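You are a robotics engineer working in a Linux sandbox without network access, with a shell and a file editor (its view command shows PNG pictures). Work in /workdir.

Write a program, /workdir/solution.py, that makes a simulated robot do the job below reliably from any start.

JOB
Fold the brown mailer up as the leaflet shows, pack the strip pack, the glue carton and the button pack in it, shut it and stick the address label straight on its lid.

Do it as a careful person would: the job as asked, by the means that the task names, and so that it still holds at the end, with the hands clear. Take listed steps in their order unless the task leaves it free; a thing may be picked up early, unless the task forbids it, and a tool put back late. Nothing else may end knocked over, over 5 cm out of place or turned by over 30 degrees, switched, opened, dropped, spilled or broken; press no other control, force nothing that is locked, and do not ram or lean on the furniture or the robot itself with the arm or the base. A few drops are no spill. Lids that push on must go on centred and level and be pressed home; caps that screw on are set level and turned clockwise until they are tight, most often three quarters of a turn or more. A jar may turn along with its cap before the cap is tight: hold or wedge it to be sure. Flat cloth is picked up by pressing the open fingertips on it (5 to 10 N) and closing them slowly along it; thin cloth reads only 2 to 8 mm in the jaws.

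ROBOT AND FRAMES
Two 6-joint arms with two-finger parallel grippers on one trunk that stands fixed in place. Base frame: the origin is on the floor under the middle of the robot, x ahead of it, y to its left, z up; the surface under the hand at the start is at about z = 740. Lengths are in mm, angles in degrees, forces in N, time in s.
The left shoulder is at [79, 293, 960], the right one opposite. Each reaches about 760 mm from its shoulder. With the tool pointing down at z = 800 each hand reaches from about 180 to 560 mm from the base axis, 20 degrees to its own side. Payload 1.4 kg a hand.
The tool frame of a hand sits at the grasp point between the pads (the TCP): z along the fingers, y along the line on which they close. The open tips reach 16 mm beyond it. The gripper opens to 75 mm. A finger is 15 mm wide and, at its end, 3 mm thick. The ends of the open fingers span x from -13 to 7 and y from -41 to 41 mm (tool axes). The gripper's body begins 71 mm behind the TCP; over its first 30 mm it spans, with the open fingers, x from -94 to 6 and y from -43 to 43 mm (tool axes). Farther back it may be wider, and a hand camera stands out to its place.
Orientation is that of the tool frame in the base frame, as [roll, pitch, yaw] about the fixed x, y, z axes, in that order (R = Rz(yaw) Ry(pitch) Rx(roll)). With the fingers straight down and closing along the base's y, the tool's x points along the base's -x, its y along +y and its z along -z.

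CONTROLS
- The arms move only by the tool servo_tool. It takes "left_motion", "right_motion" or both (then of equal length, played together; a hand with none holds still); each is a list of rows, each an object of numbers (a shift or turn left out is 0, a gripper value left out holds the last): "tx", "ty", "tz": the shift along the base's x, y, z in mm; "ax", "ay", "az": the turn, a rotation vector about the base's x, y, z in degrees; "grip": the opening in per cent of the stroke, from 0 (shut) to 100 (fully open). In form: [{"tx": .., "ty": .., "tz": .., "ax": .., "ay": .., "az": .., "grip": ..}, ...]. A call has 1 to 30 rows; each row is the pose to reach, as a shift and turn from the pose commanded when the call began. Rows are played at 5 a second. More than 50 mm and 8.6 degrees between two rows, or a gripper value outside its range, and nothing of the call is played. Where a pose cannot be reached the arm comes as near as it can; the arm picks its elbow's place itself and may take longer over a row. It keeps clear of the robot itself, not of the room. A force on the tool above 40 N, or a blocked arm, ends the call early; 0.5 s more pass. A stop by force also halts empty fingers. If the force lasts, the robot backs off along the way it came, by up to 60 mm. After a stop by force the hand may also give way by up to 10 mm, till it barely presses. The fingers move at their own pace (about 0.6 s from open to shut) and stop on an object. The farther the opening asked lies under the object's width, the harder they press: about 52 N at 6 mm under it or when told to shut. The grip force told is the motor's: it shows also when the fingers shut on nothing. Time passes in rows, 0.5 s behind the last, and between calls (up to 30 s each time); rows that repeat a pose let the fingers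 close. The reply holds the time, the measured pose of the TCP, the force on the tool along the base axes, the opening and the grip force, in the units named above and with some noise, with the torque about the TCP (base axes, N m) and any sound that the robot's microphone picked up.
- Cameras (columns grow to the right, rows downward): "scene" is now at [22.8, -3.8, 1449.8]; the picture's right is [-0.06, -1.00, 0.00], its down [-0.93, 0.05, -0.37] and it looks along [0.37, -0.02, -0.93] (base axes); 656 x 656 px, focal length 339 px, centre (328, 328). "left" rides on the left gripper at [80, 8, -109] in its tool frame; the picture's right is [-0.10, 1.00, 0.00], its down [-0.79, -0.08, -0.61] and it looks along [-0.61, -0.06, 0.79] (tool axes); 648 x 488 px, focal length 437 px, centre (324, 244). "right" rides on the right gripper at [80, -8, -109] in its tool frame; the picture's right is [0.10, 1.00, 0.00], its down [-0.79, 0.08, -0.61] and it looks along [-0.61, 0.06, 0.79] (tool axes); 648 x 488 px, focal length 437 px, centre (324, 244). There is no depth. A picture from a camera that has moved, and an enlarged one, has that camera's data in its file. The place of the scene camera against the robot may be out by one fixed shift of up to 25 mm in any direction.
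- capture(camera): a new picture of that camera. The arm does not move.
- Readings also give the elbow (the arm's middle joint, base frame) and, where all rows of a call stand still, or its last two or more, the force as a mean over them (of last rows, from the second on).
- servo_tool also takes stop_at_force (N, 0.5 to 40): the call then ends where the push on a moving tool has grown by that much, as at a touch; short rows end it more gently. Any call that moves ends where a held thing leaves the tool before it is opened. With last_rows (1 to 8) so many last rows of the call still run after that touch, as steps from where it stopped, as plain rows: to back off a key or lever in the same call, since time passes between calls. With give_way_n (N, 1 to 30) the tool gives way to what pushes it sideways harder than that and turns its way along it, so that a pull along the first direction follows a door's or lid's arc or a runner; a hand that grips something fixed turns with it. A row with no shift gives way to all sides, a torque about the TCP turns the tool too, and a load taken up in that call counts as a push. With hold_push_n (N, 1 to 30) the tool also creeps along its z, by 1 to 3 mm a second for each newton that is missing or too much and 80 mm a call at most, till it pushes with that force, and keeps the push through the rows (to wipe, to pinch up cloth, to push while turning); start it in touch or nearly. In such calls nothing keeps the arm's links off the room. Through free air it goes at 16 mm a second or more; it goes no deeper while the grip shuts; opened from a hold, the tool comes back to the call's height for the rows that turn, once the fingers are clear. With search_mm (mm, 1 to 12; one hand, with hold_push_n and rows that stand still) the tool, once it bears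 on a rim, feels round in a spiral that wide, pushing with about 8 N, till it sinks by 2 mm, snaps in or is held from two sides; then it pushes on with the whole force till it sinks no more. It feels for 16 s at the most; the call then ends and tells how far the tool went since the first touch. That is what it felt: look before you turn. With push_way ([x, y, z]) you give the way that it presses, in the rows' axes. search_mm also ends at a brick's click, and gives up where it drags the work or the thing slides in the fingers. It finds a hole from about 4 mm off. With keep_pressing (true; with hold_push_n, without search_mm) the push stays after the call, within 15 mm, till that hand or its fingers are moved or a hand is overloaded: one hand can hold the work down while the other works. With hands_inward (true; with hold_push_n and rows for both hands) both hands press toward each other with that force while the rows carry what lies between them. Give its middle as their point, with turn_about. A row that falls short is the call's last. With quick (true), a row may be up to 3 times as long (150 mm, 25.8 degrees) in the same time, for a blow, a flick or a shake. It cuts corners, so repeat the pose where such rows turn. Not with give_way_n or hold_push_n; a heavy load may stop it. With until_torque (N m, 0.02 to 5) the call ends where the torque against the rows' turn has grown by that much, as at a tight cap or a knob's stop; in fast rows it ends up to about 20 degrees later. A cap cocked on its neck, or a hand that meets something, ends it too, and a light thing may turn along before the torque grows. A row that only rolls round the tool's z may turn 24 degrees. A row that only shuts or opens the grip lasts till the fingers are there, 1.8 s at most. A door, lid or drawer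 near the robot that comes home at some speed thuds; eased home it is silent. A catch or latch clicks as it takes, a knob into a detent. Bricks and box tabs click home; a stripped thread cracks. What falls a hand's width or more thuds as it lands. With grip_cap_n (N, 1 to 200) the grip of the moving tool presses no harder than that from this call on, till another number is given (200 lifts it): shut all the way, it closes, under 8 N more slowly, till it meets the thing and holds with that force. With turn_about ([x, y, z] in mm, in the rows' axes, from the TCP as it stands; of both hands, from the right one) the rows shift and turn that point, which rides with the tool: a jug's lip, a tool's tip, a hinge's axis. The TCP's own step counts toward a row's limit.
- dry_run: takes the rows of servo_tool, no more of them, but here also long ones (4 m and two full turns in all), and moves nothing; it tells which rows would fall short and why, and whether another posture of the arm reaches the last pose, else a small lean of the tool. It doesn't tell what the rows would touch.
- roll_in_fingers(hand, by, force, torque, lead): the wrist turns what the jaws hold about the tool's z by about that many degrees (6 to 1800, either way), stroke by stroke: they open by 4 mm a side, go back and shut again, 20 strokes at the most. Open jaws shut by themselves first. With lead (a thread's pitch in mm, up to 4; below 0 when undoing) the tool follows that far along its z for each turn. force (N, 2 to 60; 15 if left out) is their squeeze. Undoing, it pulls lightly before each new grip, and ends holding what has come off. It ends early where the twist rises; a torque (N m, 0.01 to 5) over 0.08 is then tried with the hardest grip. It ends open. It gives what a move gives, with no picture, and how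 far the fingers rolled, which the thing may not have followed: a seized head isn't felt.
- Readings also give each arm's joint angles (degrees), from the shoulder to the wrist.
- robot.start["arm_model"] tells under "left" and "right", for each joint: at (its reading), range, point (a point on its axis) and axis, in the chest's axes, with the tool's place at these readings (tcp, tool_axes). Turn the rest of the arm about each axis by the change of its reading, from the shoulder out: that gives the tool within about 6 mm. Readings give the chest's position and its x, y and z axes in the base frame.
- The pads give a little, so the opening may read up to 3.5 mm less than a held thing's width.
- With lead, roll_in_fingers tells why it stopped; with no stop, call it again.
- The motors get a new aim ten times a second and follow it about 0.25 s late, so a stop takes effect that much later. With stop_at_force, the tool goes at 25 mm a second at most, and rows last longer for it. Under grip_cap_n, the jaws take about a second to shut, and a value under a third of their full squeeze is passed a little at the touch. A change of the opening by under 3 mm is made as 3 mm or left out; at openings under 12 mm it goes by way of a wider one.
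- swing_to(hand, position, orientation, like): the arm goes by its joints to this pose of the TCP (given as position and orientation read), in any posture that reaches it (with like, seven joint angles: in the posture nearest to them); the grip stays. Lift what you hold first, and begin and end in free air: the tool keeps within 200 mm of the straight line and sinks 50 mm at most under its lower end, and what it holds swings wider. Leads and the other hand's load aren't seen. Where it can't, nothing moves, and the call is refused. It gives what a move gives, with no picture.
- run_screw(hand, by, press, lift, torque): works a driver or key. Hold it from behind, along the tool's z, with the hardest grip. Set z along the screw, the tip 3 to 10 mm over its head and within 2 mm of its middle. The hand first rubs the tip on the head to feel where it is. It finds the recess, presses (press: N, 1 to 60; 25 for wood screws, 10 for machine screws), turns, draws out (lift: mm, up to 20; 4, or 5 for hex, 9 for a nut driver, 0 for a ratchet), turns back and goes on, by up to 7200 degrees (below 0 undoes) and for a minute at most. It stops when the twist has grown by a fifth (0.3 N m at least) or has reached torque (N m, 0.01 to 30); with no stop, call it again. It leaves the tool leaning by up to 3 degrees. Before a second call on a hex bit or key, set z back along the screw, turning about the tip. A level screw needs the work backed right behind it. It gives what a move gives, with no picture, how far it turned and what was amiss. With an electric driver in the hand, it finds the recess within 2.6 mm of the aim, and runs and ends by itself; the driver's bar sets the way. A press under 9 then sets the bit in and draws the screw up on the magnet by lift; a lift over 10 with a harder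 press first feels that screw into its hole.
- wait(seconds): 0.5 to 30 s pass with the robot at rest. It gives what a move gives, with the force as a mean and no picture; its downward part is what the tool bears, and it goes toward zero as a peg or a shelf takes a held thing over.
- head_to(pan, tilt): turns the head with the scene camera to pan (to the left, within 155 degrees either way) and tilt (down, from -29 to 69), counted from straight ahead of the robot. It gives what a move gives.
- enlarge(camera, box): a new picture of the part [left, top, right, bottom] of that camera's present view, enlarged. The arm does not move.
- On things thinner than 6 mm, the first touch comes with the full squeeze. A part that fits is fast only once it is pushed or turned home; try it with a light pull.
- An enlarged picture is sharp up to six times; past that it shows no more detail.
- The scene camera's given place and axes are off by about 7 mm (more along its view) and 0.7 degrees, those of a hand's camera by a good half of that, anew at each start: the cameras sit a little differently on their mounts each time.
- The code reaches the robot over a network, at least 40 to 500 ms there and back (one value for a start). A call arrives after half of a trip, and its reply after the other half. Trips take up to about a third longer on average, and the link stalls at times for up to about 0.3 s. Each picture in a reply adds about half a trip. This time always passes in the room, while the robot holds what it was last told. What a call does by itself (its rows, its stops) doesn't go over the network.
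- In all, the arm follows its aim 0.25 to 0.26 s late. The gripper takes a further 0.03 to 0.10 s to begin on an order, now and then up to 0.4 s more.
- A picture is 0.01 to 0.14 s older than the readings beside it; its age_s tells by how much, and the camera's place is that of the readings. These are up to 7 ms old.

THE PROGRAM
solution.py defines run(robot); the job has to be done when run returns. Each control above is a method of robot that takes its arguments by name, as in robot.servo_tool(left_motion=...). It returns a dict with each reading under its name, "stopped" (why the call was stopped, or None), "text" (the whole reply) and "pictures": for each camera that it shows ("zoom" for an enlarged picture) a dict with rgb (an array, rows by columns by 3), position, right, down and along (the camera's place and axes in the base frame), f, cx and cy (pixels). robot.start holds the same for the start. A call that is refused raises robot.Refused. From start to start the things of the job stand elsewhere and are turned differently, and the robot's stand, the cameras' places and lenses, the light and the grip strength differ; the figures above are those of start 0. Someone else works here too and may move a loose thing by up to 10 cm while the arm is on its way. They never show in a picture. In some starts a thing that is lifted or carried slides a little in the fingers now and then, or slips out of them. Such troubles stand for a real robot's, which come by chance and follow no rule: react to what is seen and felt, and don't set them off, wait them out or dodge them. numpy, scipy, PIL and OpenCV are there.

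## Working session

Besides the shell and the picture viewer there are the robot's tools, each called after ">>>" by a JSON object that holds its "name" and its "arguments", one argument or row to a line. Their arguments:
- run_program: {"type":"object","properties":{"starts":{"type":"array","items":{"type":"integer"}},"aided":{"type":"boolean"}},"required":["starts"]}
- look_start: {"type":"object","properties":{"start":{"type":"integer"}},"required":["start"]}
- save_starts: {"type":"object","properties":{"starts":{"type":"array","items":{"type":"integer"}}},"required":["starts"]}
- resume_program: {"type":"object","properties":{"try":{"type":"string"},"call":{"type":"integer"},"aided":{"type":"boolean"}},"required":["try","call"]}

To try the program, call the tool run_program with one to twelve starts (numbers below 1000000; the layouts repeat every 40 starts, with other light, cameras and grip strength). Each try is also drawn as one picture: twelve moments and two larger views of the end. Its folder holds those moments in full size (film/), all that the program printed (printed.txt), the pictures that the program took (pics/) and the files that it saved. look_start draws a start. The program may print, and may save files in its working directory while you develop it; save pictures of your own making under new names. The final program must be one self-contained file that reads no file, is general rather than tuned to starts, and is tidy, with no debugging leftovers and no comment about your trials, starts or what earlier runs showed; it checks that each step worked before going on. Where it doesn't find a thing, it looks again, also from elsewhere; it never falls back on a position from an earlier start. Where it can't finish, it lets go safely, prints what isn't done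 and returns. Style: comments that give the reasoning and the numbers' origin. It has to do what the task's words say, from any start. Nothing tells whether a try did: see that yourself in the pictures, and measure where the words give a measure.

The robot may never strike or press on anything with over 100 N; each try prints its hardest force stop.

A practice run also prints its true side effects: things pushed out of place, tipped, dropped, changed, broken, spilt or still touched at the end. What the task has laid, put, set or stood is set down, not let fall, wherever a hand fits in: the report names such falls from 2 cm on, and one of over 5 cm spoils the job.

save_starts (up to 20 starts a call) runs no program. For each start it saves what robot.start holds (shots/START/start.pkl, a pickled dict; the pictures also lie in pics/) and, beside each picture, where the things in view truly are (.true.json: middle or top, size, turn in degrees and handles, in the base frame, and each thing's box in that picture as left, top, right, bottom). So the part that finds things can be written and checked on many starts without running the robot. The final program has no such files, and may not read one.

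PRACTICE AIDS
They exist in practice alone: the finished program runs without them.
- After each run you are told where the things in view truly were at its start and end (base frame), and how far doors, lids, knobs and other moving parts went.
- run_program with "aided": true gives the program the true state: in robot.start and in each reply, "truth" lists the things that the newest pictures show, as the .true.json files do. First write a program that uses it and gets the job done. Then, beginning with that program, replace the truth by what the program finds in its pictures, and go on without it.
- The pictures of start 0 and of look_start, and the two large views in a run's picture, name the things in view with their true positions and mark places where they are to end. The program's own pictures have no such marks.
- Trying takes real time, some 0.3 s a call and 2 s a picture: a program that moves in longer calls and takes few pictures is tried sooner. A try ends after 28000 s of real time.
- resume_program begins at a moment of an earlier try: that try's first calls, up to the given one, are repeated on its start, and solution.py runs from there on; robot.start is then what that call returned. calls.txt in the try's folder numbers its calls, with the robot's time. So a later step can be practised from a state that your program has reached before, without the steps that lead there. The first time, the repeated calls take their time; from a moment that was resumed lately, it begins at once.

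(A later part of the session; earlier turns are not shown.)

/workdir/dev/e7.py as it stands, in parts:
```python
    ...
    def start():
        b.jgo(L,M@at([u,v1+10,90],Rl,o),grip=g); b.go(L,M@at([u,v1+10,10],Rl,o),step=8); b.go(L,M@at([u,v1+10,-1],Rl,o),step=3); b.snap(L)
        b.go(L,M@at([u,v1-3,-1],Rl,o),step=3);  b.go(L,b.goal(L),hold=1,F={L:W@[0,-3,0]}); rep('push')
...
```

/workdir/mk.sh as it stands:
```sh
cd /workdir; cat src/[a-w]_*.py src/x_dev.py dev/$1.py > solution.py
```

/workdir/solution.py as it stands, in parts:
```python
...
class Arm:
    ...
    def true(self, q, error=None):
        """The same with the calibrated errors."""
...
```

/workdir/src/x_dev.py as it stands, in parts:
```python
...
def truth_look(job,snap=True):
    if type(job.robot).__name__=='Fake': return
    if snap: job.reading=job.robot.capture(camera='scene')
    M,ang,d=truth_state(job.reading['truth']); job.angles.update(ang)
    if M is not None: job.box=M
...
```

>>> {"name": "run_program", "arguments": {
  "starts": [36],
  "aided": true
}}

```text
start 36: the program ran to its end; ended at 9 s after 4 calls; force stops 0; side effects: none; picture: runs/021_start36/film.png
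truly, at the start (base frame, mm): brown mailer middle [365.0, -1.0, 741.0], turned -83.0 degrees; strip pack middle [617.0, 342.0, 757.0], turned -90.0 degrees; brown mailer inside top [369.0, 0.0, 743.0], turned -83.0 degrees; glue carton middle [542.0, 343.0, 757.0], turned -90.0 degrees; button pack middle [467.0, 343.0, 757.0], turned -90.0 degrees; address label middle [374.0, -343.0, 815.0], turned -82.0 degrees; brown mailer right front ear middle [280.0, -147.0, 741.0], turned to -0.0 degrees (shut 90.0, open 0.0); brown mailer right outer wall middle [382.0, -145.0, 741.0], turned to 0.0 degrees (shut 90.0, open 0.0); brown mailer front wall middle [263.0, -13.0, 741.0], turned to 0.0 degrees (shut 90.0, open 0.0); brown mailer right wall top middle [387.0, -184.0, 741.0], turned to 0.0 degrees (shut 90.0, open 0.0); brown mailer right inner wall middle [391.0, -223.0, 741.0], turned to 0.0 degrees (shut 90.0, open 0.0); brown mailer right back ear middle [482.0, -123.0, 741.0], turned to 0.0 degrees (shut 90.0, open 0.0); brown mailer back wall middle [467.0, 11.0, 741.0], turned to -0.0 degrees (shut 90.0, open 0.0); brown mailer left front ear middle [248.0, 121.0, 741.0], turned to -0.0 degrees (shut 90.0, open 0.0); label feeder middle [406.0, -338.0, 777.0], turned -82.0 degrees; brown mailer left outer wall middle [348.0, 143.0, 741.0], turned to 0.0 degrees (shut 90.0, open 0.0)
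truly, at the end (base frame, mm): brown mailer middle [365.0, -1.0, 741.0], turned -83.0 degrees; strip pack middle [617.0, 342.0, 757.0], turned -90.0 degrees; glue carton middle [542.0, 343.0, 757.0], turned -90.0 degrees; address label middle [374.0, -343.0, 815.0], turned -82.0 degrees; label feeder middle [406.0, -338.0, 777.0], turned -82.0 degrees; brown mailer left inner wall middle [338.0, 222.0, 741.0], turned to 0.0 degrees (shut 90.0, open 0.0); brown mailer right inner wall middle [391.0, -223.0, 741.0], turned to 0.0 degrees (shut 90.0, open 0.0); brown mailer left wall top middle [343.0, 183.0, 741.0], turned to 0.0 degrees (shut 90.0, open 0.0); brown mailer right wall top middle [387.0, -184.0, 741.0], turned to 0.0 degrees (shut 90.0, open 0.0); brown mailer right front ear middle [280.0, -147.0, 741.0], turned to -0.0 degrees (shut 90.0, open 0.0); brown mailer left outer wall middle [348.0, 143.0, 741.0], turned to 0.0 degrees (shut 90.0, open 0.0); order picking board middle [542.0, 343.0, 744.0], turned -90.0 degrees; brown mailer right outer wall middle [382.0, -145.0, 741.0], turned to 0.0 degrees (shut 90.0, open 0.0); brown mailer left back ear middle [450.0, 145.0, 741.0], turned to 0.0 degrees (shut 90.0, open 0.0); brown mailer right back ear middle [482.0, -123.0, 741.0], turned to 0.0 degrees (shut 90.0, open 0.0); brown mailer left lid wing middle [554.0, 147.0, 741.0], turned to 0.0 degrees (shut 90.0, open 0.0)
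truly, parts that move: brown mailer right front ear turns from 90 (shut) to 0 (open) degrees: -0 at the start, -0 to -0 on the way, -0 at the end; brown mailer right outer wall turns from 90 (shut) to 0 (open) degrees: 0 at the start, 0 to 0 on the way, 0 at the end; brown mailer front wall turns from 90 (shut) to 0 (open) degrees: 0 at the start, 0 to 0 on the way, 0 at the end; brown mailer right wall top turns from 90 (shut) to 0 (open) degrees: 0 at the start, 0 to 0 on the way, 0 at the end; brown mailer right inner wall turns from 90 (shut) to 0 (open) degrees: 0 at the start, 0 to 0 on the way, 0 at the end; brown mailer right back ear turns from 90 (shut) to 0 (open) degrees: 0 at the start, 0 to 0 on the way, 0 at the end; brown mailer back wall turns from 90 (shut) to 0 (open) degrees: -0 at the start, -0 to -0 on the way, -0 at the end; brown mailer left front ear turns from 90 (shut) to 0 (open) degrees: -0 at the start, -0 to -0 on the way, -0 at the end
FAILED KeyError('t') [538, 522]
```

```bash
cd /workdir && sed -i "s|if snap: job.reading=job.robot.capture(camera='scene')|if snap: job.reading=dict(job.reading,truth=job.robot.capture(camera='scene')['truth'])|; /head_to(pan=150/d" src/x_dev.py && sh mk.sh f1 && python3 - <<'E'
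import pickle,json,os; os.chdir('/workdir')
import runpy
class R:
    def __init__(s): s.start=pickle.load(open('shots/36/start.pkl','rb')); s.tr=json.load(open('shots/36/pics/000_scene.true.json'))['things']
    def servo_tool(s,**k): return dict(s.start,stopped=None,text='',truth=s.tr)
    def capture(s,**k): return dict(pictures=s.start['pictures'],truth=s.tr)
r=R(); g=runpy.run_path('solution.py'); os.chdir('/tmp'); g['run'](r)
E
```

```text
== cp start 0.0
0 hold [-162.3  -37.8  193.8] box[365.   -0.8   6.9   0. ]
0 push [-288.6  385.5  238.5]
0 lifted [-288.6  395.8  203.7]
0 released 
== cp wing 0.0
0 under [-288.6  419.   222.1]
0 hold [ 57.7 -27.8 193.8]
0 front [-196.2  419.4   35.7]
0 down [-288.6  419.   222.1]
0 hold [-27.3 -17.8 193.7]
== cp fork 0.0
0 back [-107.2  417.6  107.5]
0 rest [-225.1  419.4  122.7]
0 out [-204.   357.6   97.6]
== cp half 0.0
```

>>> {"name": "run_program", "arguments": {
  "starts": [36],
  "aided": true
}}

```text
start 36: the program ran to its end; ended at 77 s after 30 calls; force stops 0; side effects: ml box is still touched; picture: runs/022_start36/film.png
truly, at the start (base frame, mm): brown mailer middle [365.0, -1.0, 741.0], turned -83.0 degrees; strip pack middle [617.0, 342.0, 757.0], turned -90.0 degrees; brown mailer inside top [369.0, 0.0, 743.0], turned -83.0 degrees; glue carton middle [542.0, 343.0, 757.0], turned -90.0 degrees; button pack middle [467.0, 343.0, 757.0], turned -90.0 degrees; address label middle [374.0, -343.0, 815.0], turned -82.0 degrees; brown mailer right front ear middle [280.0, -147.0, 741.0], turned to -0.0 degrees (shut 90.0, open 0.0); brown mailer right outer wall middle [382.0, -145.0, 741.0], turned to 0.0 degrees (shut 90.0, open 0.0); brown mailer front wall middle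 [263.0, -13.0, 741.0], turned to 0.0 degrees (shut 90.0, open 0.0); brown mailer right wall top middle [387.0, -184.0, 741.0], turned to 0.0 degrees (shut 90.0, open 0.0); brown mailer right inner wall middle [391.0, -223.0, 741.0], turned to 0.0 degrees (shut 90.0, open 0.0); brown mailer right back ear middle [482.0, -123.0, 741.0], turned to 0.0 degrees (shut 90.0, open 0.0); brown mailer back wall middle [467.0, 11.0, 741.0], turned to -0.0 degrees (shut 90.0, open 0.0); brown mailer left front ear middle [248.0, 121.0, 741.0], turned to -0.0 degrees (shut 90.0, open 0.0); label feeder middle [406.0, -338.0, 777.0], turned -82.0 degrees; brown mailer left outer wall middle [348.0, 143.0, 741.0], turned to 0.0 degrees (shut 90.0, open 0.0)
truly, at the end (base frame, mm): brown mailer middle [363.0, -2.0, 741.0], turned -83.0 degrees; strip pack middle [642.0, 296.0, 757.0], turned -115.0 degrees; brown mailer inside top [367.0, -2.0, 743.0], turned -83.0 degrees; glue carton middle [542.0, 343.0, 757.0], turned -90.0 degrees; button pack middle [467.0, 343.0, 757.0], turned -90.0 degrees; address label middle [374.0, -343.0, 815.0], turned -82.0 degrees; brown mailer right outer wall middle [380.0, -146.0, 741.0], turned to 0.0 degrees (shut 90.0, open 0.0); brown mailer right front ear middle [278.0, -148.0, 742.0], turned to 0.0 degrees (shut 90.0, open 0.0); brown mailer front wall middle [261.0, -14.0, 742.0], turned to 0.0 degrees (shut 90.0, open 0.0); brown mailer right wall top middle [384.0, -186.0, 742.0], turned to -0.0 degrees (shut 90.0, open 0.0); brown mailer right back ear middle [480.0, -125.0, 742.0], turned to 0.1 degrees (shut 90.0, open 0.0); brown mailer right inner wall middle [389.0, -225.0, 742.0], turned to -0.0 degrees (shut 90.0, open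 0.0); brown mailer back wall middle [466.0, 10.0, 742.0], turned to -0.0 degrees (shut 90.0, open 0.0); brown mailer left back ear middle [449.0, 144.0, 742.0], turned to 0.0 degrees (shut 90.0, open 0.0); brown mailer left lid wing middle [553.0, 145.0, 742.0], turned to -0.0 degrees (shut 90.0, open 0.0); brown mailer left wall top middle [342.0, 182.0, 742.0], turned to -0.0 degrees (shut 90.0, open 0.0)
truly, parts that move: brown mailer right front ear turns from 90 (shut) to 0 (open) degrees: -0 at the start, -0 to -0 on the way, 0 at the end; brown mailer right outer wall turns from 90 (shut) to 0 (open) degrees: 0 at the start, 0 to 0 on the way, 0 at the end; brown mailer front wall turns from 90 (shut) to 0 (open) degrees: 0 at the start, 0 to 0 on the way, 0 at the end; brown mailer right wall top turns from 90 (shut) to 0 (open) degrees: 0 at the start, 0 to 0 on the way, -0 at the end; brown mailer right inner wall turns from 90 (shut) to 0 (open) degrees: 0 at the start, 0 to 0 on the way, -0 at the end; brown mailer right back ear turns from 90 (shut) to 0 (open) degrees: 0 at the start, 0 to 0.1 on the way, 0.1 at the end; brown mailer back wall turns from 90 (shut) to 0 (open) degrees: -0 at the start, -0 to -0 on the way, -0 at the end; brown mailer left front ear turns from 90 (shut) to 0 (open) degrees: -0 at the start, -0 to -0 on the way, 0 at the end
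== cp start 5.7
14 hold [-8.3 -0.  -9.9] box[365.   -0.8   6.9   0. ]
22 push [-6.5 -4.2 -0.1]
25 lifted [ -7.  -25.6  -4.5]
27 released 
== cp wing 26.6
37 under [11.2 13.2  4.3]
47 hold [-11.   -4.1  -5.1] box[363.6  -2.1   6.7   0. ]
51 front [ 0.5 -1.  -0.4]
55 down [-1.2  0.3  4.5]
66 hold [-11.2  -3.2  -8.9]
== cp fork 65.5
72 back [-5.1  2.1 -6.9]
75 rest [ 0.2  1.6 -0.4]
77 out [ 1.2  3.6 -1.3]
== cp half 77.2
```

```bash
cd /workdir; ls; ls src dev runs | head -100; wc -l src/*.py
```

```text
an1.py
an3.py
an4.py
an5.py
dev
dry.py
fit0.py
fit1.py
fit2.py
geo.py
lay.py
mk.sh
mont.py
off.py
pics
rect.py
runs
shots
side.py
solution.py
src
start0
tools_list.py
v
dev:
bot0.py
bot1.py
bot2.py
e1.py
e10.py
e11.py
e12.py
e2.py
e3.py
e4.py
e5.py
e6.py
e7.py
e8.py
e9.py
f1.py
kin.py
model.py
par36.py

runs:
003_start0
004_start0
005_start36
006_start36
007_start36
008_start36
009_start36
010_start36
011_start36
012_start36
013_start36
014_start36
015_start36
016_start36
017_start36
018_start36
019_start36
020_start36
021_start36
022_start36

src:
a_geom.py
b_arm.py
c_rig.py
e_fold.py
x_dev.py
  139 src/a_geom.py
  124 src/b_arm.py
  136 src/c_rig.py
   85 src/e_fold.py
   49 src/x_dev.py
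  533 total
```

```bash
cd /workdir; cat src/a_geom.py src/b_arm.py
```

```text
import time

import cv2
import numpy as np
from scipy.ndimage import map_coordinates
from scipy.optimize import least_squares
from scipy.spatial.transform import Rotation

inv, norm = np.linalg.inv, np.linalg.norm
LEFT, RIGHT = 1, -1     # a hand is named by the sign of y on its side
TABLE = 740.0


class Failed(Exception):
    """A step did not work; the text says which."""


# ---------------------------------------------------------------- geometry (mm, degrees)

def turn(vector):
    return Rotation.from_rotvec(np.asarray(vector, float), degrees=True).as_matrix()


def turn_vector(matrix):
    return Rotation.from_matrix(matrix).as_rotvec(degrees=True)


def frame(origin=(0, 0, 0), axes=np.eye(3)):
    pose = np.eye(4)
    pose[:3, :3], pose[:3, 3] = axes, origin
    return pose


def flat(x, y, yaw, z=TABLE):
    return frame((x, y, z), turn((0, 0, yaw)))


def yaw_of(pose):
    return np.degrees(np.arctan2(pose[1, 0], pose[0, 0]))


def carry(pose, points):
    return np.asarray(points, float) @ pose[:3, :3].T + pose[:3, 3]


def unit(vector):
    return np.asarray(vector, float) / norm(vector)


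def cos(angle):
    return np.cos(np.radians(angle))


def sin(angle):
    return np.sin(np.radians(angle))


def span(start, end, step):
    return np.linspace(start, end, int(np.ceil(abs(end - start) / step)) + 1)


def blend(a, b, share):
    """The pose that lies this share of the way from a to b."""
    twist = turn_vector(b[:3, :3] @ a[:3, :3].T)
    return frame(a[:3, 3] + share * (b[:3, 3] - a[:3, 3]), turn(share * twist) @ a[:3, :3])


def rows_needed(a, b, step, twist):
    far = norm(b[:3, 3] - a[:3, 3]) / step
    return int(np.ceil(max(far, norm(turn_vector(b[:3, :3] @ a[:3, :3].T)) / twist, 0.1)))


# ---------------------------------------------------------------- the mailer
# Its frame: origin on the table under the middle of the floor panel, u (x) toward the lid,
# v (y) to the left. The outlines are those of the flat blank, measured in the pictures.

CARD = 2.8
FLOOR_U, FLOOR_V = 66.5, 108.3


def both_halves(half):
    half = np.array(half, float)
    return np.vstack([half, (half * [1, -1])[::-1]])


def blank():
    """name: (parent, a point of the crease, its axis, outline). Paired panels are (name, side)."""
    panels = {
        'floor': (None, None, None, both_halves([(-66.5, 108.3), (66.5, 108.3)])),
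        'front': ('floor', (-66.5, 0), (0, 1), both_halves([(-139, 105), (-66.5, 105)])),
        'back': ('floor', (66.5, 0), (0, -1), both_halves([(66.5, 105), (139.6, 105)])),
        'lid': ('back', (139.6, 0), (0, -1), both_halves([(139.6, 97.6), (269.1, 97.6)])),
        'tuck': ('lid', (269.1, 0), (0, -1),
                 both_halves([(269.1, 93), (315, 93), (326, 90), (334, 82), (336.5, 71)]))}
    ear = np.array([(69.5, 105), (137.5, 105), (134.5, 142), (121.5, 166), (73, 166), (69.5, 163)])
    wing = [(142, 97.6), (263, 97.6), (240, 161.5), (195, 161.5), (172, 145), (157, 131),
            (148, 119), (143.5, 108)]
    for s in (LEFT, RIGHT):
        for name, parent, crease, outline in (
                ('front ear', 'front', 105, ear * [-1, 1]), ('back ear', 'back', 105, ear),
                ('wing', 'lid', 97.6, wing),
                ('outer', 'floor', 108.3, [(-68, 108.3), (68, 108.3), (68, 181.3), (-68, 181.3)]),
                ('top', ('outer', s), 181.3, [(-64, 181.3), (64, 181.3), (64, 188.2), (-64, 188.2)]),
                ('inner', ('top', s), 188.2, [(-64, 188.2), (64, 188.2), (61.3, 258), (-61.3, 258)])):
            panels[name, s] = (parent, (0, s * crease), (s, 0), np.array(outline, float) * [1, s])
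    return panels


PANELS = blank()


def crease(name, angle):
    """The motion that folds a panel of the flat blank by this angle."""
    _, point, axis, _ = PANELS[name]
    pivot, fold = np.array([*point, CARD / 2]), turn(np.array([*axis, 0]) * angle)
    return frame(pivot - fold @ pivot, fold)


def panel_frames(pose, angles):
    frames = {'floor': pose}
    for name, (parent, *_) in PANELS.items():
        if parent:
            frames[name] = frames[parent] @ crease(name, angles.get(name, 0))
    return frames


def outward(outline):
    """Unit normals of a convex outline's edges, pointing out."""
    along = np.roll(outline, -1, 0) - outline
    normals = along[:, ::-1] * [1, -1] / norm(along, axis=1)[:, None]
    return normals * np.sign(np.sum(normals * (outline - outline.mean(0)), 1))[:, None]


def slab_distance(pose, outline, thickness, points):
    """From points to a convex outline that is thickened along its frame's z (never too large)."""
    local, normals = carry(inv(pose), points), outward(outline)
    beside = (local[..., :2] @ normals.T - np.sum(normals * outline, 1)).max(-1)
    above = np.abs(local[..., 2] - thickness / 2) - thickness / 2
    return np.hypot(np.maximum(beside, 0), np.maximum(above, 0))


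# ---------------------------------------------------------------- one arm

JOINTS = [0, 1, 3, 4, 5, 6]     # the third of the seven readings is no joint
TIP = 16.0                      # the fingertips lie this far beyond the TCP
# Friction makes each joint trail its command by this much (measured in free moves).
LAG = np.array([0.38, 1.4, 1.05, 1.15, 1.1, 0.95])
# N m per radian with which the joints pull toward their command.
STIFFNESS = np.array([80, 80, 80, 10, 10, 10.0])


def hand_balls(gap):
    """Balls (x, y, z, radius) in the tool frame that cover the gripper and its camera."""
    balls = [(x, y, -63, 14) for x in (-82, -57, -31, -6) for y in (-32, -11, 11, 32)]
    balls += [(-44, 0, -95, 32), (-44, 0, -125, 32), (-80, 0, -90, 20), (-44, 0, -166, 40),
              (80, 0, -115, 20), (45, 0, -115, 9), (15, 0, -115, 9)]
    # A finger is a wedge: straight on the camera's side, sloping at 45 degrees on the other.
    for z, back, thick, count in ((14, -4, 2.5, 2), (6, -12, 4, 2), (-4, -22, 7, 3),
                                  (-14, -33, 12, 3), (-26, -48, 17, 3), (-41, -85, 24, 4)):
        balls += [(x, side * (gap + thick) / 2, z, thick / 2) for side in (1, -1)
                  for x in np.linspace(back + thick / 2, 7 - thick / 2, count)]
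    return np.array(balls, float)


class Arm:
    """Kinematics of one arm, for many postures at once, as it is read and as it truly stands."""

    def __init__(self, side, start):
        self.name = 'left' if side == LEFT else 'right'
        model, chest = start['arm_model'][self.name], np.array(start['chest position'])
        self.zero = np.array(model['at'])[JOINTS]
        self.limits = np.array(model['range'])[JOINTS].T
        self.points = np.array(model['point'])[JOINTS] + chest
        self.axes = np.array([unit(model['axis'][j]) for j in JOINTS])
        self.home = frame(model['tcp'] + chest, turn(turn_vector(np.array(model['tool_axes']).T)))
        # Rows: joint offsets, sag per N m of weight, shift and tilt of the arm's foot.
        self.error = np.zeros((3, 6))
        self.gap = start[self.name + '_finger_gap']
        self.resync(start)

    def joints(self, reading):
        return np.array(reading[self.name + '_joint angles'])[JOINTS]

    def resync(self, reading):
        """Take the command to be where the arm stands."""
        self.aim, self.drag = self.joints(reading), np.zeros(6)
        self.command = self.nominal(self.aim)[0][0]

    def nominal(self, q):
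        """Tool poses, joint points and joint axes by the robot's own model."""
        q = np.atleast_2d(q)
        spin, shift = np.tile(np.eye(3), (len(q), 1, 1)), np.zeros((len(q), 3))
        points, axes = [], []
        for point, axis, angle in zip(self.points, self.axes, (q - self.zero).T):
            points.append(spin @ point + shift)
            axes.append(spin @ axis)
            skew = np.cross(np.eye(3), axis)
            spin = spin @ (np.eye(3) + sin(angle)[:, None, None] * skew
                           + (1 - cos(angle))[:, None, None] * (skew @ skew))
            shift = points[-1] - spin @ point
        poses = np.tile(np.eye(4), (len(q), 1, 1))
        poses[:, :3, :3], poses[:, :3, 3] = spin, shift
        return poses @ self.home, np.stack(points, 1), np.stack(axes, 1)

    def true(self, q, error=None):
        """The same with the calibrated errors."""
        offset, sag, foot = self.error if error is None else error
        poses, points, axes = self.nominal(q)
        # Rough masses (kg) of the links beyond each joint: only the load's shape matters.
        centres = [points[:, 1:3].mean(1), points[:, 2:4].mean(1), points[:, 4], points[:, 5],
                   (poses @ [-35, 0, -100, 1])[:, :3]]
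        weight = np.zeros((len(poses), 6))
        for last, (mass, centre) in enumerate(zip((1.2, 0.9, 0.45, 0.4, 0.75), centres), 2):
            lever = np.cross(axes[:, :last], centre[:, None] - points[:, :last])
            weight[:, :last] -= 9.81e-3 * mass * lever[..., 2]
        poses, points, axes = self.nominal(q + offset + sag * weight)
        base = frame(self.points[0] + foot[:3], turn(foot[3:])) @ frame(-self.points[0])
        return base @ poses, carry(base, points), axes @ base[:3, :3].T

    def solve(self, goals):
        """Joint readings at which the tool truly has these poses, and by how much it misses."""
        goals = np.array(goals)
        out = goals[:, :2, 3] - self.points[0, :2]
        q = np.tile([0, 35, 90, 50, 90, 0.0], (len(goals), 1))
        q[:, 0] = -np.degrees(np.arctan2(out[:, 1], out[:, 0]))
        for _ in range(30):
            poses, points, axes = self.true(q)
            twist = turn_vector(goals[:, :3, :3] @ poses[:, :3, :3].transpose(0, 2, 1))
            # A degree of twist counts like 3 mm.
            miss = np.hstack([goals[:, :3, 3] - poses[:, :3, 3], 3 * twist])
            if np.abs(miss).max() < 0.05:
                break
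            slope = np.concatenate([np.radians(np.cross(axes, poses[:, None, :3, 3] - points)),
                                    3 * axes], 2)
            step = np.linalg.solve(slope @ slope.transpose(0, 2, 1) + 0.02 * np.eye(6),
                                   slope @ miss[..., None])[..., 0]
            step /= np.maximum(1, np.abs(step).max(1, keepdims=True) / 25)
            q = np.clip(q + step, self.limits[0] + 3, self.limits[1] - 3)
        return q, norm(miss, axis=1)

    def pose(self):
        """Where the tool is meant to stand now."""
        return self.true(self.aim)[0][0]

    def balls(self, q, gap):
        """Centres (postures, balls, 3) and radii of balls round hand, wrist and both long links."""
        poses, points, _ = self.true(q)
        hand = hand_balls(gap)
        links = [points[:, j] + share * (points[:, j - 1] - points[:, j])
                 for j in (3, 2) for share in (0, 0.2, 0.4, 0.6, 0.8)]
        centres = hand[:, :3] @ poses[:, :3, :3].transpose(0, 2, 1) + poses[:, None, :3, 3]
        centres = np.concatenate([centres, np.stack([points[:, 4], *links], 1)], 1)
        return centres, np.r_[hand[:, 3], 38, [45] * len(links)]

    def order(self, q, force):
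        """The pose to command so that the joints come to q and the fingertips push with force."""
        # A joint that has moved 0.1 degrees one way is sliding that way against its friction.
        self.drag = np.clip(self.drag + (q - self.aim) / 0.1, -1, 1)
        self.aim = q
        (pose,), (points,), (axes,) = self.nominal(q)
        torque = np.cross(axes, carry(pose, (0, 0, TIP)) - points) @ force / 1000
        q = q + LAG * self.drag + np.degrees(torque / STIFFNESS)
        return self.nominal(np.clip(q, self.limits[0] + 0.3, self.limits[1] - 0.3))[0][0]
```

```bash
cd /workdir; cat src/c_rig.py src/e_fold.py src/x_dev.py dev/f1.py
```

```text
# ---------------------------------------------------------------- moving both arms

def tool(point, fingers, camera, offset=(2, 0, TIP)):
    """Tool pose with its point `offset` at `point`, given where fingers and camera side face."""
    z = unit(fingers)
    y = unit(np.cross(z, camera))
    axes = np.c_[np.cross(y, z), y, z]
    return frame(point - axes @ offset, axes)


def mirrored(side, pose):
    """Poses are written for the left hand; this gives the same for either."""
    flip = np.diag([1, side, 1, 1])
    return flip @ pose @ flip


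def raised(pose, height):
    return frame((0, 0, height)) @ pose


def backed(pose, distance):
    return pose @ frame((0, 0, -distance))


class Rig:
    """The two arms, what is known to stand round them, and the ways to move them."""

    def __init__(self, robot):
        self.robot, self.reading = robot, robot.start
        self.arms = {side: Arm(side, robot.start) for side in (LEFT, RIGHT)}
        self.box = None         # the mailer's pose
        self.angles = {}        # and the angles of its creases
        self.obstacles = {}     # name: (pose, outline, height)

    def actual(self, side):
        arm = self.arms[side]
        return arm.true(arm.joints(self.reading))[0][0]

    def play(self, side, postures, gap=None, force=(0, 0, 0)):
        """Take one arm through these postures, one a row; gap and force may change by row."""
        arm = self.arms[side]
        gaps = np.broadcast_to(arm.gap if gap is None else gap, len(postures))
        rows, last = [], arm.command
        for q, width, push in zip(postures, gaps, np.broadcast_to(force, (len(postures), 3))):
            pose = arm.order(q, push)
            count = rows_needed(last, pose, 49, 8.4)    # servo_tool's limits for a row
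            rows += [(blend(last, pose, (k + 1) / count), width) for k in range(count)]
            last = pose
        for first in range(0, len(rows), 30):
            motion = []
            for pose, width in rows[first:first + 30]:
                change = np.r_[pose[:3, 3] - arm.command[:3, 3],
                               turn_vector(pose[:3, :3] @ arm.command[:3, :3].T)]
                motion.append(dict(zip(('tx', 'ty', 'tz', 'ax', 'ay', 'az'), change.tolist())))
                if gap is not None:
                    motion[-1]['grip'] = float(np.clip(width / 0.75, 0, 100))
            self.reading = self.robot.servo_tool(**{arm.name + '_motion': motion})
            arm.command, arm.gap = pose, width
            if self.reading['stopped'] or 'short by' in self.reading['text']:
                arm.resync(self.reading)
                raise Failed(f'the {arm.name} arm was stopped on its way')

    def follow(self, side, poses, gap=None, force=(0, 0, 0)):
        postures, miss = self.arms[side].solve(poses)
        if miss.max() > 2:
            raise Failed(f'the {self.arms[side].name} arm cannot reach its work')
        self.play(side, postures, gap, force)

    def line(self, side, goal, step=15, gap=None, force=(0, 0, 0)):
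        """Straight to the goal, step mm a row."""
        start = self.arms[side].pose()
        count = rows_needed(start, goal, step, 6)
        self.follow(side, [blend(start, goal, (k + 1) / count) for k in range(count)], gap, force)

    def stay(self, side, gap=None, force=(0, 0, 0), rows=2):
        self.play(side, [self.arms[side].aim] * rows, gap, force)

    def room(self, side, postures, gap, angles=None, ignore=()):
        """The clearance of an arm in these postures from each thing round it."""
        centres, radii = self.arms[side].balls(postures, gap)
        other = self.arms[-side]
        (theirs,), their_radii = other.balls(other.aim, other.gap)
        big, their_big = radii > 8, their_radii > 8
        apart = norm(centres[:, big, None] - theirs[their_big], axis=3) - their_radii[their_big]
        # The plate that carries the arms reaches to x = 160, at z = 875 to 895.
        plate = np.hypot(np.maximum(centres[..., 0] - 160, 0),
                         np.maximum(np.abs(centres[..., 2] - 885) - 10, 0))
        gaps = {'arm': apart.min(2) - radii[big], 'plate': (plate - radii)[:, :-5],
                'table': centres[..., 2] - radii - TABLE}
        slabs = dict(self.obstacles)
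        if self.box is not None:
            for name, pose in panel_frames(self.box, {**self.angles, **(angles or {})}).items():
                slabs[name] = (pose, PANELS[name][3], CARD)
        for name, slab in slabs.items():
            gaps[name] = slab_distance(*slab, centres) - radii
        return {name: gap.min(1) for name, gap in gaps.items() if name not in ignore}

    def parked(self, side):
        """Beside the mailer and high enough to pass over feeder, packs and side walls."""
        return mirrored(side, tool((290, 390, TABLE + 190), (0, 0, -1), (-1, 0, 0)))

    def travel(self, side, goal, gap):
        """Through free air to the goal, by the route that keeps best clear of everything."""
        arm, best = self.arms[side], (-np.inf, None)
        start, width = arm.pose(), max(gap, arm.gap)
        ways = [(0, 0, 0), (0, 0, 50), (0, 0, 110), (-50, 0, 80), (0, side * 70, 60),
                (-60, side * 110, 110)]
        poses = [frame(way) @ end for end in (start, goal) for way in ways]
        stops, miss = arm.solve(poses + [self.parked(side)])
        if miss[len(ways)] > 2:
            raise Failed(f'the {arm.name} arm cannot reach its work')
        stops[0] = arm.aim
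        routes = [[0, k, *via, k + len(ways), len(ways)] for via in ([], [-1]) for k in range(len(ways))]
        for route in routes:
            path = [arm.aim]
            for q in stops[route[1:]]:
                path += list(np.linspace(path[-1], q, int(np.ceil(np.abs(q - path[-1]).max() / 5)) + 1)[1:])
            clear = np.min(list(self.room(side, path, width).values()), 0)
            # The arm cuts corners, so 30 mm are asked for, but less near the route's ends.
            tips = arm.true(path)[0][:, :3, 3]
            wanted = np.minimum(30, np.minimum(clear[0] + norm(tips - tips[0], axis=1) / 4,
                                               clear[-1] + norm(tips - tips[-1], axis=1) / 4))
            score = (clear - wanted).min() - len(path) / 10
            if score > best[0]:
                best = (score, path, clear)
            if (clear - wanted).min() > -1:
                break
        if best[2].min() < min(0, best[2][0], best[2][-1]) - 1:
            raise Failed(f'the {arm.name} arm has no free way')
        self.play(side, best[1], gap)

    def park(self, *sides):
        for side in sides:
            self.travel(side, self.parked(side), self.arms[side].gap)


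# ---------------------------------------------------------------- folding

TO_ROBOT = (-1, 0, 0)


def lean(sideways, forward=0):
    """Direction of a left hand's fingers that lean inward and away from the robot."""
    return np.array([sin(forward) * cos(sideways), -sin(sideways), -cos(forward) * cos(sideways)])


def pad(point, fingers, camera, gap, push):
    """Tool pose with the end of that finger at `point` whose inner face looks along `push`."""
    across = tool((0, 0, 0), fingers, camera)[:3, 1]
    return tool(point, fingers, camera, (2, -np.sign(across @ push) * gap / 2, TIP))


class Folder(Rig):

    def on_box(self, side, pose):
        return self.box @ mirrored(side, pose)

    def stroke(self, side, poses, gap=None, force=(0, 0, 0)):
        """Follow poses and forces that are written for the left hand in the mailer's frame."""
        force = np.array(force) * [1, side, 1] @ self.box[:3, :3].T
        self.follow(side, [self.on_box(side, pose) for pose in poses], gap, force)

    def slide(self, side, goal, step=5, gap=None, force=(0, 0, 0)):
        force = np.array(force) * [1, side, 1] @ self.box[:3, :3].T
        self.line(side, self.on_box(side, goal), step, gap, force)

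    def hold(self, side, u, v, fingers, camera=TO_ROBOT, force=20):
        """Press the card on the table with the shut fingertips."""
        spot = tool((u, v, CARD), fingers, camera)
        self.travel(side, self.on_box(side, raised(spot, 25)), 0)
        self.slide(side, spot, 8)
        self.stay(side, force=(0, 0, -force))

    def let_go(self, side):
        self.stay(side, rows=1)
        self.line(side, raised(self.arms[side].pose(), 30), 10)

    def start_flap(self, side, u, hinge, edge, push, angle, forward):
        """Rub a flat flap up by its edge with a finger's pad, far enough to keep a gap."""
        fingers, gap = lean(5, forward), 50

        def at(v, z):
            low = 5 * sin(forward)      # a leaning finger meets the table with its corner
            return pad((u, v, z + low), fingers, TO_ROBOT, gap, (0, -1, 0))

        self.travel(side, self.on_box(side, at(edge + 12, 25)), gap)
        self.slide(side, at(edge + 12, 0), 6)
        self.slide(side, at(edge, -1), 3, force=(0, 0, -3))
        self.stroke(side, [at(edge, -1)] * 2, force=(0, -push, -3)); tell(self,'push',side)
        reach = edge - hinge
        arc = span(0, angle, 3)[1:]
        self.stroke(side, [at(hinge + reach * cos(a), reach * sin(a) - 1) for a in arc],
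                    force=[(0, -push * cos(a), push * (0.4 - sin(a))) for a in arc]); tell(self,'lifted',side)
        self.slide(side, at(edge + 15, reach * sin(angle) + 5), 8); tell(self,'released')

    def fork(self, floor=0, back=0, depth=112):
        """The hand's pose with one finger under the wing while the blank bends at those creases."""
        grip = pad((205, depth, 2), lean(62, 20 - 0.6 * (floor + back)), TO_ROBOT, 40, (0, 0, 1))
        return inv(crease('front', floor)) @ crease('back', back) @ grip

    def raise_back(self):
        s = LEFT
        self.hold(-s, 110, 50, lean(20, 15)); tell(self,'hold',-s)
        self.start_flap(s, 205, 97.6, 161.5, 5.5, 33, 25)
        checkpoint(self,'wing')
        self.travel(s, self.on_box(s, raised(self.fork(depth=180), 20)), 40)
        self.slide(s, self.fork(depth=180))
        self.slide(s, self.fork(), force=(0, 0, -1)); tell(self,'under',s)
        self.let_go(-s)
        self.hold(-s, -110, 60, lean(15), (-0.3, 1, 0)); tell(self,'hold',-s)
        self.stroke(s, [self.fork(floor=a) for a in span(0, 45, 3)]); tell(self,'front',s)
        self.stroke(s, [self.fork(floor=a) for a in span(45, 0, 3)]); tell(self,'down',s)
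        self.let_go(-s); self.angles['front']=19
        self.hold(-s, -25, 70, lean(25, 10), force=25); tell(self,'hold',-s)
        checkpoint(self,'fork')
        self.stroke(s, [self.fork(back=a) for a in span(0, 100, 4)]); tell(self,'back',s)
        self.stroke(s, [self.fork(back=a) for a in span(100, 50, 4)]); tell(self,'rest',s)
        self.line(s, backed(self.arms[s].pose(), 70)); tell(self,'out',s); self.angles['back']=52
        checkpoint(self,'half')


# ================= development hooks (not part of the final program)
import pickle, os
np.set_printoptions(precision=1,suppress=True,linewidth=200)
PAR36={1:np.array([[0.065, 0.147, 0.899, -2.134, -0.046, 0.711], [0.0, 0.037, -0.141, 0.491, 0.371, -0.122], [-7.065, -0.327, -1.522, 0.269, -0.996, -0.007]]),-1:np.array([[0.434, -1.282, 1.656, 4.505, 1.618, -2.029], [0.0, 0.075, -0.082, 0.601, 0.841, 0.019], [22.886, 4.805, -7.865, -0.238, -0.792, 0.048]])}
TN={'front wall':'front','back wall':'back','lid':'lid','tuck flap':'tuck'}
for _s,_n in ((1,'left'),(-1,'right')):
    for _a,_b in (('front ear','front ear'),('back ear','back ear'),('lid wing','wing'),('outer wall','outer'),('wall top','top'),('inner wall','inner')): TN[_n+' '+_a]=(_b,_s)
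def short(k): return k if isinstance(k,str) else 'LR'[k[1]<0]+''.join(w[:1 if ' ' in k[0] else 3] for w in k[0].split())
def truth_state(truth):
    d={t['name'].replace('brown mailer','').strip():t for t in truth or []}; ang={TN[k]:t['now'] for k,t in d.items() if k in TN}
    A=[];B=[]
    if '' in d: A.append((0,0)); B.append(d['']['centre'][:2])
    for k,t in d.items():
        if k in TN and PANELS[TN[k]][0]=='floor': A.append(PANELS[TN[k]][1]); B.append(t['pivot'][:2])
    if len(A)<2: return None,ang,d
    A=np.array(A,float)@[1,1j]; B=np.array(B,float)@[1,1j]; r=np.sum((B-B.mean())*np.conj(A-A.mean())); r/=abs(r); c=B.mean()-r*A.mean()
    return flat(c.real,c.imag,np.degrees(np.angle(r))),ang,d
def tell(job,label='',side=None,off=(2,0,16)):
    if type(job.robot).__name__=='Fake': return
    M,ang,d=truth_state(job.reading.get('truth')); last=job.__dict__.setdefault('told',{}); s=''
    if side: s=str(job.box[:3,:3].T@(carry(job.actual(side),off)-carry(job.arms[side].pose(),off)))
    if M is not None:
        p=np.r_[M[:2,3],yaw_of(M),d.get('',{}).get('tilt',0)]
        if np.abs(p-last.get('p',1e3)).max()>1: s+=' box'+str(p); last['p']=p
    for k,a in ang.items():
        if abs(a-last.get(k,0))>1.5: s+=' %s=%.0f'%(short(k),a); last[k]=a
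    print('%.0f'%job.reading['t'],label,s)
def truth_look(job,snap=True):
    if type(job.robot).__name__=='Fake': return
    if snap: job.reading=dict(job.reading,truth=job.robot.capture(camera='scene')['truth'])
    M,ang,d=truth_state(job.reading['truth']); job.angles.update(ang)
    if M is not None: job.box=M
def checkpoint(job,name):
    if type(job.robot).__name__=='Fake': print('--',name); return
    st={k:v for k,v in job.__dict__.items() if k not in('robot','reading')}
    pickle.dump(st,open('cp_%s.pkl'%name,'wb')); print('== cp',name,job.reading['t'])
def restore(cls,robot,run,name):
    job=cls.__new__(cls); job.__dict__.update(pickle.load(open(f'/workdir/runs/{run}/cp_{name}.pkl','rb'))); job.robot=robot; job.reading=robot.start; return job
import sys as _sys
for _c in [v for v in list(globals().values()) if isinstance(v,type) and v.__module__==__name__]:
    _c.__module__='sol'
_m=type(_sys)('sol'); _m.__dict__.update(globals()); _sys.modules['sol']=_m
def run(robot):
    import traceback
    try: trial(robot)
    except Exception as e:
        print('FAILED',repr(e),[f.lineno for f in traceback.extract_tb(e.__traceback__)][1:])
def trial(robot):
    job=Folder(robot)
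    for s in (1,-1): job.arms[s].error=PAR36[s]
    job.park(1,-1); truth_look(job); checkpoint(job,'start')
    job.raise_back()
```

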